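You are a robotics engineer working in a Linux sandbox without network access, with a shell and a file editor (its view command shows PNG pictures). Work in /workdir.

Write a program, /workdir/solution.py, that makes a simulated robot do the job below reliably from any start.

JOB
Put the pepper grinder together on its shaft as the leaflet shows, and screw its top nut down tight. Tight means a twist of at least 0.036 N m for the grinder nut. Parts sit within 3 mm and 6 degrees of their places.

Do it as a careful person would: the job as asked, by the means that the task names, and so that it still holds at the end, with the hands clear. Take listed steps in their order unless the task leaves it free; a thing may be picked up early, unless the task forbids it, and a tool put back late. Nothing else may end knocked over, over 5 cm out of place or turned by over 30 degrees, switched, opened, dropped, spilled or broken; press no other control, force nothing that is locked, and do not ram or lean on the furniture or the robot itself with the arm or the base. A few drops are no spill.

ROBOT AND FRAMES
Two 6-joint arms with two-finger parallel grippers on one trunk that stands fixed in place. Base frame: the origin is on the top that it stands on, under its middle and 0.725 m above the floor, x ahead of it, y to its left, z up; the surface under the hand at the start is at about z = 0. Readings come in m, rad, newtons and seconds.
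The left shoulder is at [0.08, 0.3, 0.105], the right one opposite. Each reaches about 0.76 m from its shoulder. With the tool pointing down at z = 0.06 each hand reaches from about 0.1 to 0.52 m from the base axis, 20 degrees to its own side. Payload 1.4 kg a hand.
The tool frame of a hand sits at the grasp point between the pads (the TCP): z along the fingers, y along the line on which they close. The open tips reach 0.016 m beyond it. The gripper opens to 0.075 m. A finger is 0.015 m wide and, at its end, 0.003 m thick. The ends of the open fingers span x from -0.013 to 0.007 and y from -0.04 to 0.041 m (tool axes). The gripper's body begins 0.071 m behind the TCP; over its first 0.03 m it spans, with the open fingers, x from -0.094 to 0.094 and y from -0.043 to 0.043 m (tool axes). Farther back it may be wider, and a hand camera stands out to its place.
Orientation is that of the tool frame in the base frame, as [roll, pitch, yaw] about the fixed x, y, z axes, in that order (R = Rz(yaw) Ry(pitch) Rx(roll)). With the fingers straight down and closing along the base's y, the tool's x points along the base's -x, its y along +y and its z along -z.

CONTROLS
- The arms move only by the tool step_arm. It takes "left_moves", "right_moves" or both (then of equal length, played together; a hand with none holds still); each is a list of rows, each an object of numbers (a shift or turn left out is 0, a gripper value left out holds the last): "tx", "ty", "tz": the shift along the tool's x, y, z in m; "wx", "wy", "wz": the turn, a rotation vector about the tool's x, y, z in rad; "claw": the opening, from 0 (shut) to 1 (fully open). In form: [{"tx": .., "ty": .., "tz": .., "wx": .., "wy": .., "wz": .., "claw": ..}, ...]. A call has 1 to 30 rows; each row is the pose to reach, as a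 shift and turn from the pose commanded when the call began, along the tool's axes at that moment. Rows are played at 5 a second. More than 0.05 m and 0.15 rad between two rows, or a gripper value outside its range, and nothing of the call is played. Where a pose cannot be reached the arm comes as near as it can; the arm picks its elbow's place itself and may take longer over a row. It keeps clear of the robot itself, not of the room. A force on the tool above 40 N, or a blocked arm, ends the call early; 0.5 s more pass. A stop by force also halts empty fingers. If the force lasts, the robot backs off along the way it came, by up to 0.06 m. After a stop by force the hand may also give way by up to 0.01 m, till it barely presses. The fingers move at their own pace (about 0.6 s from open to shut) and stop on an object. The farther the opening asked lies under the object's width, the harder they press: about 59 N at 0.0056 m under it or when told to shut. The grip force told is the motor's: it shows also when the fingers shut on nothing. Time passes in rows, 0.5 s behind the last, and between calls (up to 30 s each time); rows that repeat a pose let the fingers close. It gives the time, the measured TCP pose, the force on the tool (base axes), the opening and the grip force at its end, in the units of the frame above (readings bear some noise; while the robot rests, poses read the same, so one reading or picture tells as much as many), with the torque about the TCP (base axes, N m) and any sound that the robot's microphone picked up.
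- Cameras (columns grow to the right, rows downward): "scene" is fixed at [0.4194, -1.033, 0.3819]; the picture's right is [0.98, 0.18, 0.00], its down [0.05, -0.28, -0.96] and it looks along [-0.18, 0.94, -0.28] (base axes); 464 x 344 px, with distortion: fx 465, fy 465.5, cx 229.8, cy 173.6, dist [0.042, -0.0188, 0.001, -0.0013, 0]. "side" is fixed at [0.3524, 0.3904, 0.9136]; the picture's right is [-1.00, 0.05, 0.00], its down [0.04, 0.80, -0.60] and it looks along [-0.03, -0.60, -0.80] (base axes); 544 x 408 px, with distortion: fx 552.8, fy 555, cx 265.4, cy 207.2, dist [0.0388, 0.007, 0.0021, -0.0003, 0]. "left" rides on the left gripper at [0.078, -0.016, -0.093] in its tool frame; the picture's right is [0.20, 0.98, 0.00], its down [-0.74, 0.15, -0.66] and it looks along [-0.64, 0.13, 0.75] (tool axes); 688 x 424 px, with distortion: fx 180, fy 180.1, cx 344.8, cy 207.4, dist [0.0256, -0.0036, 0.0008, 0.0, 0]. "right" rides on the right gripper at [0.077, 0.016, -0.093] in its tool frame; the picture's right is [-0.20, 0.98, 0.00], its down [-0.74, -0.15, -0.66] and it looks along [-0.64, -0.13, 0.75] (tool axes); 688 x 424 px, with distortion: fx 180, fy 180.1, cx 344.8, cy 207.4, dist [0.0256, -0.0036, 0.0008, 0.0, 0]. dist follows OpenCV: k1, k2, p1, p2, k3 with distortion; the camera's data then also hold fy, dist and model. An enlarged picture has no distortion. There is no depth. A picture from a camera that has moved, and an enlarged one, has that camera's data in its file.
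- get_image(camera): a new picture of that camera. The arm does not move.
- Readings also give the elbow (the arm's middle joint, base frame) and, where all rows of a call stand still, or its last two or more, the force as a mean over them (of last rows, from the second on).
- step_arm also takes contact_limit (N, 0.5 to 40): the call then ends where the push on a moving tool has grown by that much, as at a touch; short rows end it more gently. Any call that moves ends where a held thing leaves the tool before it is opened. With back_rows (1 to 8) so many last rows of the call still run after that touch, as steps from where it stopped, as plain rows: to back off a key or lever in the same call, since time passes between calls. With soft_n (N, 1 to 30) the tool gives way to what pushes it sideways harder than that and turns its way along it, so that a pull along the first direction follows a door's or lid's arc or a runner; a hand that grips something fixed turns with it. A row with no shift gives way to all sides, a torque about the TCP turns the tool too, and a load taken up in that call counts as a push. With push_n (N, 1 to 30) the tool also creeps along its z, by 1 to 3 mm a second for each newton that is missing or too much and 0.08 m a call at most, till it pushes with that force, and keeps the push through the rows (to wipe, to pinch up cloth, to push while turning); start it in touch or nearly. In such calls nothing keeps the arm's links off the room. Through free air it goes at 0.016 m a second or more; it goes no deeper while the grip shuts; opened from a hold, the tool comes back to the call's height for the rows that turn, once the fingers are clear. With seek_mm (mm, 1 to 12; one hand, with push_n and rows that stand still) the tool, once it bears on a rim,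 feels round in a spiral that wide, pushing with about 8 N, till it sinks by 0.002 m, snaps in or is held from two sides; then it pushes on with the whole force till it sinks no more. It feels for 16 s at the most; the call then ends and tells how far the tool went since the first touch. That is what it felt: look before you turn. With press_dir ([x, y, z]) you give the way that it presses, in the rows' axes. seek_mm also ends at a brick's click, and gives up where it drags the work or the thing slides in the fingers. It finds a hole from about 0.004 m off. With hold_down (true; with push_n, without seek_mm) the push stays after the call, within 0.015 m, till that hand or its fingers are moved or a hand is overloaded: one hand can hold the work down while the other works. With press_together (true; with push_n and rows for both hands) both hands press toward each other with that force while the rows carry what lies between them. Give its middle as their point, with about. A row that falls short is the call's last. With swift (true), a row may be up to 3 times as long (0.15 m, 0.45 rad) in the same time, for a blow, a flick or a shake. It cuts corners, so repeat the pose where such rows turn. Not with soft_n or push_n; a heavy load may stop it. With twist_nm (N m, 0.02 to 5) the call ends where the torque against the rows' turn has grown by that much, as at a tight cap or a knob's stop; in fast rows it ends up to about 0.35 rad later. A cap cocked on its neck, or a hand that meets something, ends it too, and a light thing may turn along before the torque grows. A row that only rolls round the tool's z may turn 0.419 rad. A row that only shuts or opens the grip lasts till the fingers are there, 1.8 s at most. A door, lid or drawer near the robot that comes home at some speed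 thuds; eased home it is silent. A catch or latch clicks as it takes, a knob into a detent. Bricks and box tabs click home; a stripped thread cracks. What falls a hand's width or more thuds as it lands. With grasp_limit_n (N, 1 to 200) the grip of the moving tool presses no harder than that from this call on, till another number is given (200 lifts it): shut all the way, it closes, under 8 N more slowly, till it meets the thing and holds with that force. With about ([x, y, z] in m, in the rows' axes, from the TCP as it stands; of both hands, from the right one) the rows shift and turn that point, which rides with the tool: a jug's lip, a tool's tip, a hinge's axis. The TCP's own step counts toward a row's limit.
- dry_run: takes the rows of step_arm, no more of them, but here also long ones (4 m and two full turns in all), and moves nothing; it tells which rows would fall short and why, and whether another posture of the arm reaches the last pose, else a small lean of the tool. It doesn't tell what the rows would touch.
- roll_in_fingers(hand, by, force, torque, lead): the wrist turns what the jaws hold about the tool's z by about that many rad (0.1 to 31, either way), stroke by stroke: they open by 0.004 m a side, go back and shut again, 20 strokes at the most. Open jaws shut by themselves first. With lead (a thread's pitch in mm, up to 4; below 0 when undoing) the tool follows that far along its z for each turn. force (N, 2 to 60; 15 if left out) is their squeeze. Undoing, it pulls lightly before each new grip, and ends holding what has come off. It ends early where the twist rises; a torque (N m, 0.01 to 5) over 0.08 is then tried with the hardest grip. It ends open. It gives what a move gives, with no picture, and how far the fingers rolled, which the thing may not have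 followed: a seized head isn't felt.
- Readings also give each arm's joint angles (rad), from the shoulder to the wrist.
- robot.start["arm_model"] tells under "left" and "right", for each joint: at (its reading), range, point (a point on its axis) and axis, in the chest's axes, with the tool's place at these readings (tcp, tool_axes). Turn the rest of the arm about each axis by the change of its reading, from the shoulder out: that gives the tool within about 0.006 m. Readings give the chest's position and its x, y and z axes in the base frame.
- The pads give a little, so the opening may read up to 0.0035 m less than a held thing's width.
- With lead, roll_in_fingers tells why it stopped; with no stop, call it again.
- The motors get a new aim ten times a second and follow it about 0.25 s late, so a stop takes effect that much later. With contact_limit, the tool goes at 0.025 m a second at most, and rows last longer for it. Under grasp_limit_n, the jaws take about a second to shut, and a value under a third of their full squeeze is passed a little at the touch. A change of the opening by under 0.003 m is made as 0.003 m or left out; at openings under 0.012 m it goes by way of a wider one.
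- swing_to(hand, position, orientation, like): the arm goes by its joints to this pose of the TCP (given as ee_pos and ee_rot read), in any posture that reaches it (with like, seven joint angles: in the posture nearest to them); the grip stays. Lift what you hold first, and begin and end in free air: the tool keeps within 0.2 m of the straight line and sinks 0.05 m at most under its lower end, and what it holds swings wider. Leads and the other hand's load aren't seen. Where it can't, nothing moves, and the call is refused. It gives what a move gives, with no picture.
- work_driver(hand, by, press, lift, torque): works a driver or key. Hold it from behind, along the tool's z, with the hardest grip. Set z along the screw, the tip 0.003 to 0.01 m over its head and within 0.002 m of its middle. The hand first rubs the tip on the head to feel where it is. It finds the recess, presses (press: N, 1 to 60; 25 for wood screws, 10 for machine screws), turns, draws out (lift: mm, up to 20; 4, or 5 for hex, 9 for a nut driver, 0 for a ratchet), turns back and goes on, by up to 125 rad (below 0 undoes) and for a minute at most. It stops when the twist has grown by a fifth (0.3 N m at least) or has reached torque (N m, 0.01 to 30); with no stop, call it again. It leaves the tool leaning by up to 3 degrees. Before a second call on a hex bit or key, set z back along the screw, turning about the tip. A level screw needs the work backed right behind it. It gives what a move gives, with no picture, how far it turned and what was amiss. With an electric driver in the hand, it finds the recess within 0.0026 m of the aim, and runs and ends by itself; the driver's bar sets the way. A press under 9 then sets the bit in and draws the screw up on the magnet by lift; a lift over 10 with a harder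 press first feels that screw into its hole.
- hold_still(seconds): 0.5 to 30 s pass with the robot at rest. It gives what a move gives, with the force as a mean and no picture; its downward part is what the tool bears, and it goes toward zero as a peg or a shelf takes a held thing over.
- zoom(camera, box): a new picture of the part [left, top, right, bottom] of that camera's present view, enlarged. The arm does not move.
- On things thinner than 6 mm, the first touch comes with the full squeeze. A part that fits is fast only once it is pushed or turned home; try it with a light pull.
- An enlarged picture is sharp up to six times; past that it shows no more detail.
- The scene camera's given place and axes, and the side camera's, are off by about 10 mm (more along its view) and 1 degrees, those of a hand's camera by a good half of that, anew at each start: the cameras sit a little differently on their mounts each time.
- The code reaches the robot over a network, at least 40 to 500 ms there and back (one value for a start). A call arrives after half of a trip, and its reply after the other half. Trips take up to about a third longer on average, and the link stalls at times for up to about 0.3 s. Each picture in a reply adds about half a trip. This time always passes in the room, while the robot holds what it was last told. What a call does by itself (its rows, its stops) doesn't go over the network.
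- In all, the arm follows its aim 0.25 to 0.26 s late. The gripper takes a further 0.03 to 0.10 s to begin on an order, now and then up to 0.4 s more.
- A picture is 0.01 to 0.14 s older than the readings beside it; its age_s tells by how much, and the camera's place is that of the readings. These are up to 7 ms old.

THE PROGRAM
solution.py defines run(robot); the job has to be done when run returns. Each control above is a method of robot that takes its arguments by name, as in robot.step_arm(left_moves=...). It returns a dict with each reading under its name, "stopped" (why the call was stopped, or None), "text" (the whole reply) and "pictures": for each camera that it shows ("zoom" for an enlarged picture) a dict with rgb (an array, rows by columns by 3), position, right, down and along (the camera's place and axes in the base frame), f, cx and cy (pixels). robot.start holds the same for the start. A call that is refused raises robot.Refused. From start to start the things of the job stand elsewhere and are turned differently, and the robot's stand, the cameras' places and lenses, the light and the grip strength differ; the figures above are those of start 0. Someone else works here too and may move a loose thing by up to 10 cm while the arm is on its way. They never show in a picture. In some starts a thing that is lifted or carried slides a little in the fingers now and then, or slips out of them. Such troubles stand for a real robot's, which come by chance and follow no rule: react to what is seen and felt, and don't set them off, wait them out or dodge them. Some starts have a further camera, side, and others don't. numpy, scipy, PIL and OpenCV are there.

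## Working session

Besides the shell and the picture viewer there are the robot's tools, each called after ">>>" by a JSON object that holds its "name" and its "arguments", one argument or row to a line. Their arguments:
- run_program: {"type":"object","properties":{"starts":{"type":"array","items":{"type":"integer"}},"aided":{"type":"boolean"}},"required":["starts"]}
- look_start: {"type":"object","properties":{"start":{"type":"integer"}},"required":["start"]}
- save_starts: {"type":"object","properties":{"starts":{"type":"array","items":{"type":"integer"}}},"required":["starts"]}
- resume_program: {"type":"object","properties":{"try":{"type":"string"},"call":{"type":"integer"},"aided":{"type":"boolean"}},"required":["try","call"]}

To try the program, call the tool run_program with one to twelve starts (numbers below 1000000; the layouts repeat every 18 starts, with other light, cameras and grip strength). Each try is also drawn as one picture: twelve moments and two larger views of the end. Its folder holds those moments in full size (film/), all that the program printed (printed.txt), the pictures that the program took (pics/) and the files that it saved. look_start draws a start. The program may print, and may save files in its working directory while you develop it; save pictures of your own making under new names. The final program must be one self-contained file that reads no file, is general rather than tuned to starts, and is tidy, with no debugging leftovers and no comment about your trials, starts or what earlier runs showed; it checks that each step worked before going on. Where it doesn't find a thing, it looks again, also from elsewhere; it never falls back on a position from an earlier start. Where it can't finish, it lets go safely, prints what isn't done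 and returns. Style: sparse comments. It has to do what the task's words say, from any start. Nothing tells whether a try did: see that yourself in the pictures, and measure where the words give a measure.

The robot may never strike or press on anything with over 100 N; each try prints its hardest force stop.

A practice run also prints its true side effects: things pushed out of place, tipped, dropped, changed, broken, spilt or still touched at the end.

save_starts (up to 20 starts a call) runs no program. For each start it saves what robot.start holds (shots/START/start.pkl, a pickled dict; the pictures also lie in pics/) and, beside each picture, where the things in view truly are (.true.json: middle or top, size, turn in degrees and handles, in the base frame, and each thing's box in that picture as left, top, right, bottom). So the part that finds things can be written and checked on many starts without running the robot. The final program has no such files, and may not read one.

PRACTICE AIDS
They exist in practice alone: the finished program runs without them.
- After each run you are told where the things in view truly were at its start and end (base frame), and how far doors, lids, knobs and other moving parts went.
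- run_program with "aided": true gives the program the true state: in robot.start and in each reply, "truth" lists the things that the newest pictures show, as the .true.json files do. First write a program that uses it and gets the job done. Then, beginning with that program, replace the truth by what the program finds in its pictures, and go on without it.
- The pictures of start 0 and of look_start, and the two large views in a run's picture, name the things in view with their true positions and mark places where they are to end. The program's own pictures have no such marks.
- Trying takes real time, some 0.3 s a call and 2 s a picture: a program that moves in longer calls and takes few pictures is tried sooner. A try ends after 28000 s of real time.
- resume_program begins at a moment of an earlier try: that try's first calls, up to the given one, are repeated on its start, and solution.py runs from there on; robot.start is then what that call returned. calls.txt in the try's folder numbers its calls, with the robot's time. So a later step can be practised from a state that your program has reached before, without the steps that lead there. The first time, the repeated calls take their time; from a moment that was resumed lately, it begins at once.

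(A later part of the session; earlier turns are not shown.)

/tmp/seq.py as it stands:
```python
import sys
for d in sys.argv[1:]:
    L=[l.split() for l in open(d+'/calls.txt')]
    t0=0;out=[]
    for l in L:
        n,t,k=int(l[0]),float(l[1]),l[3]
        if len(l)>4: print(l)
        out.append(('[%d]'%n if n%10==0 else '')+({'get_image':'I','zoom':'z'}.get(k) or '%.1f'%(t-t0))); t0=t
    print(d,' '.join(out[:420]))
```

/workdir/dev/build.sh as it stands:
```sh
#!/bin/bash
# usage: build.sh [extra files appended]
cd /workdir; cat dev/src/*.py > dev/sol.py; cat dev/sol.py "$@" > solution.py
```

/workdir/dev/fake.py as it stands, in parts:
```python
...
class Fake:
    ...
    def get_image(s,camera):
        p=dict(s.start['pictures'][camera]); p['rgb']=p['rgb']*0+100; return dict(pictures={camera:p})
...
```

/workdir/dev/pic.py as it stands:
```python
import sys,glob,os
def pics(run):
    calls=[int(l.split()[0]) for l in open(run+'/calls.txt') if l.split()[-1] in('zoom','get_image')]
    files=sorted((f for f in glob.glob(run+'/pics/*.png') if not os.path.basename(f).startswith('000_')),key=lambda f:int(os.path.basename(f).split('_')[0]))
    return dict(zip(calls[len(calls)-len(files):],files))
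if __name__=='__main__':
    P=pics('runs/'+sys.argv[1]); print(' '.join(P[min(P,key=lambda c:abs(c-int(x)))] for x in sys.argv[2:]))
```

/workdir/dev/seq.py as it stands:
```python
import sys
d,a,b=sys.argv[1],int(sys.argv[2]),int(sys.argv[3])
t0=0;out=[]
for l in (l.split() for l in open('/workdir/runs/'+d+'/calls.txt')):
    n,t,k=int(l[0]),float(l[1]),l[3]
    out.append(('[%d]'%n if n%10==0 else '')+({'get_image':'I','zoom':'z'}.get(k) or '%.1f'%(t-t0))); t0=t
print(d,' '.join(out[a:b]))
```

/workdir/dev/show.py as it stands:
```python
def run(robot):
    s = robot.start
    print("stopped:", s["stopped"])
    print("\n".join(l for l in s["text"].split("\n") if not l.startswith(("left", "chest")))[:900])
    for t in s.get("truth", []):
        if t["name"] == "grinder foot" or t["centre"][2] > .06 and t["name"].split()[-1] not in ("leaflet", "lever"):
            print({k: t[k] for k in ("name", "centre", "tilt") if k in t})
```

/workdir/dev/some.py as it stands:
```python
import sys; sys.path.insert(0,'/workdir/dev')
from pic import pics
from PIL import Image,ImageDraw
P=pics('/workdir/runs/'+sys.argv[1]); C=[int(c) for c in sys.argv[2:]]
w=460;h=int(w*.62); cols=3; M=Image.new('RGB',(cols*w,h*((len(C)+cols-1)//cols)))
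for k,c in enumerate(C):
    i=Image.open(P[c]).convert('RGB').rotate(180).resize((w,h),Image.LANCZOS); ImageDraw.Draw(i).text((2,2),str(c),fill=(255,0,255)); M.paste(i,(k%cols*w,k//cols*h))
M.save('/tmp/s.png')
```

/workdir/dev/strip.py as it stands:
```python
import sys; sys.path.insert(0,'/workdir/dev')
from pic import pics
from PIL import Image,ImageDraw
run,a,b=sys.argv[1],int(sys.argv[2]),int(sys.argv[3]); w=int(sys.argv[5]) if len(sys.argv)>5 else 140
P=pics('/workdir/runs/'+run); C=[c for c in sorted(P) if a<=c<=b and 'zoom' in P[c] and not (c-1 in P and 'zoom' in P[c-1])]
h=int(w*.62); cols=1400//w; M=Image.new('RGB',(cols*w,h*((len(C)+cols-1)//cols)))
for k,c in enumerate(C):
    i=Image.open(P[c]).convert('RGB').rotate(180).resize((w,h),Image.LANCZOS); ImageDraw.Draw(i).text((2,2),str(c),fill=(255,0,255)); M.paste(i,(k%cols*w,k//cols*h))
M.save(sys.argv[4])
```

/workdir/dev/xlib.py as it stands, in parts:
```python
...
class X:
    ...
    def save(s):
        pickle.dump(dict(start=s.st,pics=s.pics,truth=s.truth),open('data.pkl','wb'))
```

View /tmp/s.png

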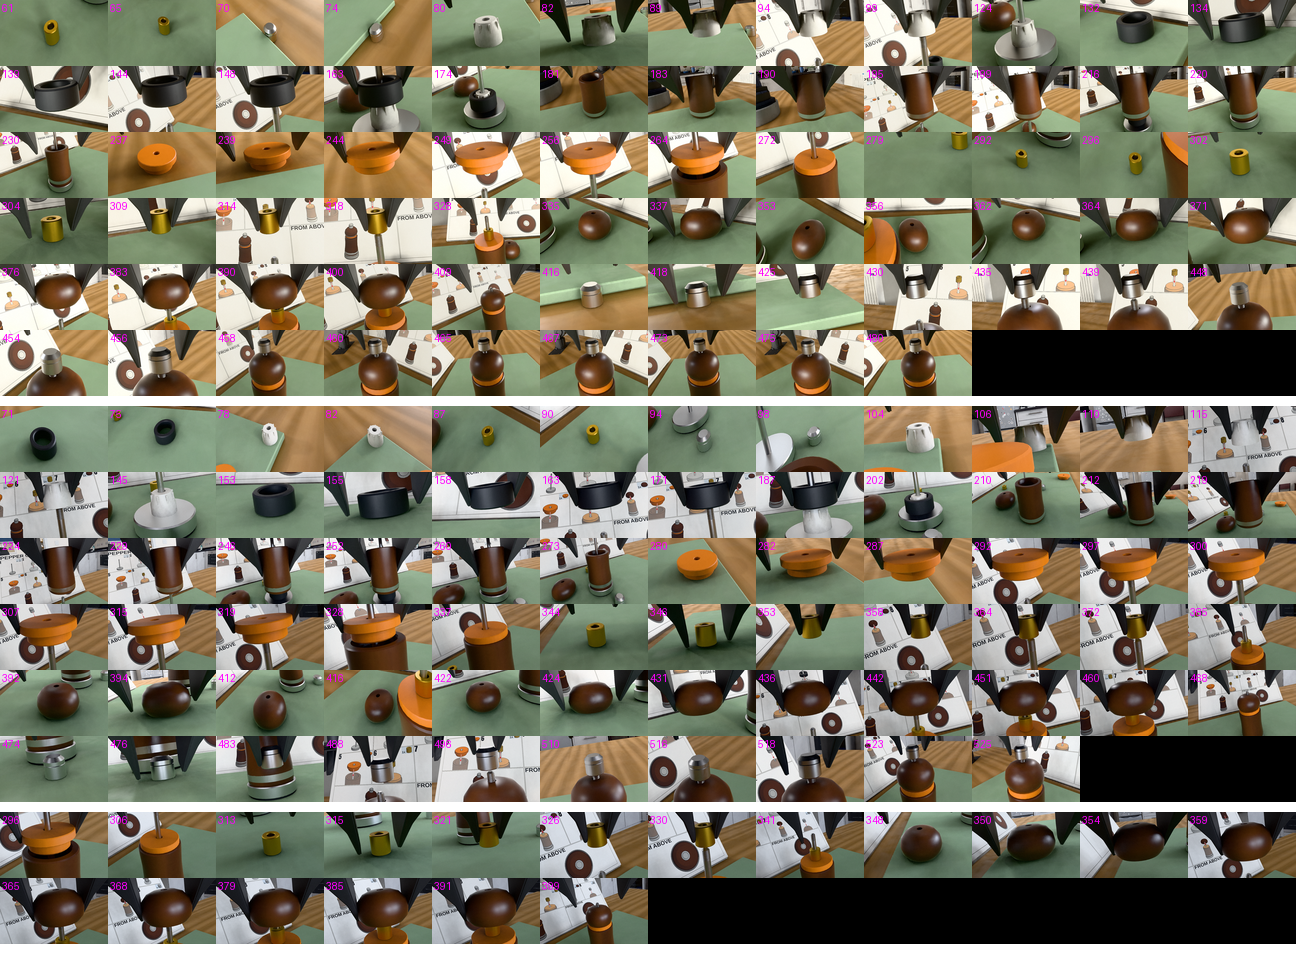

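```bash
cd /workdir; python dev/seq.py 048_start1046 333 374; python dev/seq.py 048_start1048 390 434; python dev/some.py 048_start1046 337 364 371; cat dev/exp9.py | head -60; python dev/seq.py 048_start1047 560 650
```

```text
048_start1046 I z 2.8 z 1.3 1.0 [340]1.4 1.3 1.2 1.2 1.0 1.7 1.1 3.3 I 1.8 [350]I 4.1 I z 2.2 I z 4.1 1.9 1.0 [360]1.2 I z 3.1 z 1.2 1.0 1.0 1.0 1.5 [370]1.4 z 1.4 2.8 1.3
048_start1048 I z 3.2 z 1.6 1.3 1.2 1.3 1.8 [400]1.8 1.4 1.5 1.2 1.9 1.6 4.8 I 2.8 I [410]4.5 I z 1.8 3.7 I z 4.4 2.7 1.3 [420]1.4 I z 3.2 z 1.7 1.2 1.3 1.2 1.9 [430]1.6 z 1.7 1.7 2.1

RESUME='/workdir/runs/020_start3/state_0456.pkl'
_tighten=Job.tighten
def _t(self,nut,grip):
    _tighten(self,nut,grip)
    L('ramp'); arm=self.arm
    for k,(tw,f) in enumerate(((.05,5),(.07,5),(.09,6),(.09,6),(.11,7),(.13,8),(.13,8),(.16,9),(.2,10))):
        self.take_nut(nut,grip,22 if tw<.1 else 35,go_back=k==5)
        arm.bear(f)
        felt=self.turn(self.arc(arm.tool,nut.at,-.02,20),twist_nm=tw)
        if not felt: arm.bear(-f)
        arm.set_claw(NUT_OPENING)
Job.tighten=_t
048_start1047 1.0 z 5.5 1.0 z 1.1 2.3 5.4 0.9 [570]1.0 z 5.6 1.0 z 1.1 1.0 1.5 5.4 0.9 [580]1.0 z 5.6 0.9 z 1.1 1.6 5.3 1.0 0.9 [590]z 5.6 1.0 z 1.2 1.5 9.8 0.9 1.0 z [600]5.7 1.0 z 1.1 1.6 9.8 0.9 1.0 z 5.5 [610]1.0 z 1.1 0.9 2.3 9.8 0.9 1.0 z 5.6 [620]0.9 z 1.1 0.9 2.3 11.0 1.0 z 5.6 z [630]1.1 1.4 1.7 2.3 1.7 1.4 1.8 0.9 0.9 z [640]4.5 1.3 0.9 1.4 I z z 2.0 3.7
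```

View /tmp/s.png

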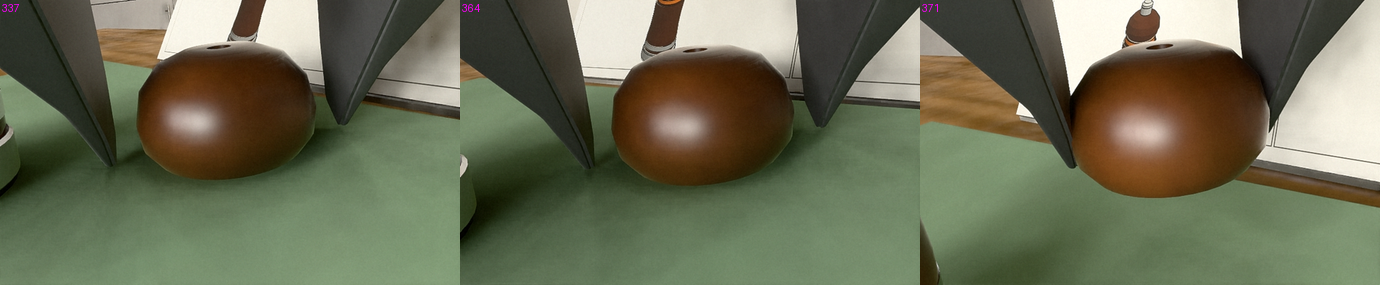

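```bash
cd /workdir; cat > solution.py <<'EOF'
def run(robot):
    s = robot.start
    print("stopped:", s["stopped"], s.get("right_wrist_torque"), s.get("left_wrist_torque"))
    seen = {}
    for cam in ("scene", "right", "left"):
        for t in robot.get_image(camera=cam).get("truth", []):
            seen[t["name"]] = t
    for n in ("grinder nut", "grinder foot", "grinding cone"):
        print(n, {k: seen[n][k] for k in ("centre", "yaw")} if n in seen else None)
EOF
```

```text
(no output)
```

>>> {"name": "resume_program", "arguments": {
  "try": "048_start1047",
  "call": 625,
  "aided": true
}}

```text
start 1047: the program ran to its end; ended at 894 s after 3 calls; force stops 0; side effects: pepper nut is still touched; picture: runs/049_start1047/film.png
truly, at the start (base frame, m): grinding cone middle [0.268, -0.189, 0.022], turned 29.0 degrees; grinding ring middle [0.544, -0.166, 0.021], turned 96.0 degrees; grinder barrel middle [0.248, 0.207, 0.025], turned 20.0 degrees; shaft guide middle [0.338, -0.256, 0.02], turned -156.0 degrees; drive collar middle [0.287, 0.058, 0.02], turned -133.0 degrees; grinder head middle [0.376, 0.025, 0.028], turned 76.0 degrees; grinder nut middle [0.1, -0.04, 0.021], turned 90.0 degrees; grinder foot middle [0.332, -0.092, 0.08], turned -45.0 degrees; grinder board middle [0.325, -0.099, 0.006], turned -45.0 degrees; grinder leaflet middle [0.558, 0.081, 0.133], turned -46.0 degrees; utility room door lever middle [0.416, 0.62, 0.296], turned to -0.0 degrees (shut 0.0, open 40.0)
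truly, at the end (base frame, m): grinding cone middle [0.338, -0.083, 0.036], turned -4.0 degrees; grinding ring middle [0.338, -0.084, 0.035], turned 86.0 degrees; grinder barrel middle [0.338, -0.083, 0.064], turned -170.0 degrees; shaft guide middle [0.338, -0.082, 0.1], turned -153.0 degrees; drive collar middle [0.337, -0.082, 0.116], turned 45.0 degrees; grinder head middle [0.337, -0.082, 0.123], turned -94.0 degrees; grinder nut middle [0.338, -0.083, 0.147], turned -49.0 degrees; grinder foot middle [0.338, -0.083, 0.08], turned -111.0 degrees; grinder board middle [0.325, -0.099, 0.006], turned -45.0 degrees; grinder leaflet middle [0.558, 0.081, 0.133], turned -46.0 degrees; utility room door lever middle [0.416, 0.62, 0.296], turned to -0.0 degrees (shut 0.0, open 40.0)
truly, parts that move: utility room door lever turns from 0 (shut) to 40 (open) degrees: -0 at the start, -0 to -0 on the way, -0 at the end
stopped: stopped in row 23 (right hand): the torque grew by the amount asked; the commanded pose is now the measured one [-0.02, -0.04, -0.03] [0.0, 0.0, 0.01]
grinder nut {'centre': [0.338, -0.083, 0.147], 'yaw': -49.0}
grinder foot {'centre': [0.338, -0.083, 0.08], 'yaw': -111.0}
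grinding cone {'centre': [0.338, -0.083, 0.036], 'yaw': -4.0}
```

```bash
cd /workdir; cp solution.py dev/show2.py; bash dev/build.sh; cmp solution.py dev/bak/solution_044.py && echo final restored; sed -n '622,640p' runs/048_start1047/calls.txt | tr '\n' ';'
```

```text
final restored
622 879.6 s step_arm;623 880.5 s step_arm;624 882.8 s step_arm;625 893.8 s step_arm;626 894.8 s step_arm;627 894.8 s zoom;628 900.4 s step_arm;629 900.4 s zoom;630 901.5 s step_arm;631 902.9 s step_arm;632 904.6 s step_arm;633 906.9 s step_arm;634 908.6 s step_arm;635 910.0 s step_arm;636 911.8 s step_arm;637 912.7 s step_arm;638 913.6 s step_arm;639 913.7 s zoom;640 918.2 s step_arm;
```

```bash
cd /workdir; python dev/strip.py 045_start1035 110 240 /tmp/s1.png 86; python dev/strip.py 045_start1038 270 390 /tmp/s2.png 86; python dev/strip.py 048_start1044 55 135 /tmp/s3.png 86; python dev/strip.py 048_start1052 190 290 /tmp/s4.png 86; python - <<'EOF'
from PIL import Image
I=[Image.open('/tmp/s%d.png'%k) for k in (1,2,3,4)]; M=Image.new('RGB',(I[0].width,sum(i.height+10 for i in I)),'white'); y=0
for i in I: M.paste(i,(0,y)); y+=i.height+10
M.save('/tmp/s.png'); print(M.size)
EOF
cmp solution.py dev/bak/solution_044.py && echo final; python -c "import ast;ast.parse(open('/workdir/solution.py').read());print('parses')"; grep -nE "open\(|pickle|truth|imwrite|\.save\(|print\(|import " solution.py; grep -nE "#" solution.py | cut -c1-150
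```

```text
(1376, 358)
final
parses
6:import copy
7:from contextlib import suppress
8:from functools import cached_property
10:import cv2
11:import numpy as np
12:from scipy import ndimage
13:from scipy.sparse import csgraph
14:from scipy.spatial import ConvexHull
15:from scipy.spatial.transform import Rotation
2169:                print(f"Setback: {mishap}")
2174:        print(f"Stopped: {mishap}")
2175:    print("Not done: " + ", ".join(job.todo) if job.todo else "The grinder is put together and its nut is tight.")
283:# How high above the foot's underside each part's underside sits, and where along the part it is held.
295:# A finger's cross-sections in the tool frame, in mm: z, its back edge's x, its thickness.
575:# The arm's errors: its base, joint offsets, sag per N m, what changes with posture, the camera's mount.
976:# The colours (see View.colours) that a thing shows, relative to the board's, each with how much it varies.
1131:        self.stack = {}  # the poses of the parts on the shaft, in the foot's frame
1149:        # Both arms stand on one trunk.
1166:    # --- where things are
1222:    # --- getting about
1284:    # --- looking
1341:        # The fingers keep the part midway between them.
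1724:# The heights at which a part on its way down has to find an opening (the first is the shaft's tip), as lifts above its seat.
1795:    # --- taking and setting down
1885:    # --- threading on the shaft
2021:    # --- the nut
2095:            # A stop ends the pressing by itself.
2121:    # --- setbacks and the end
```

View /tmp/s.png

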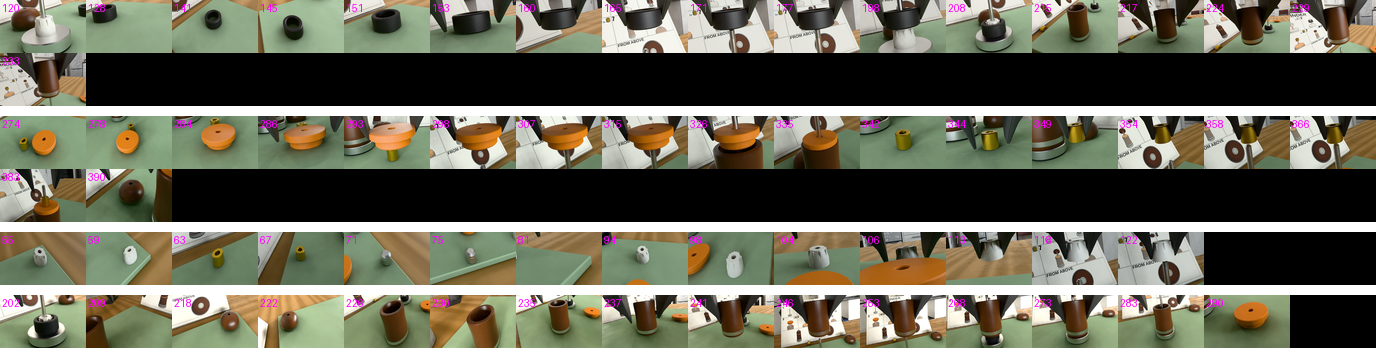

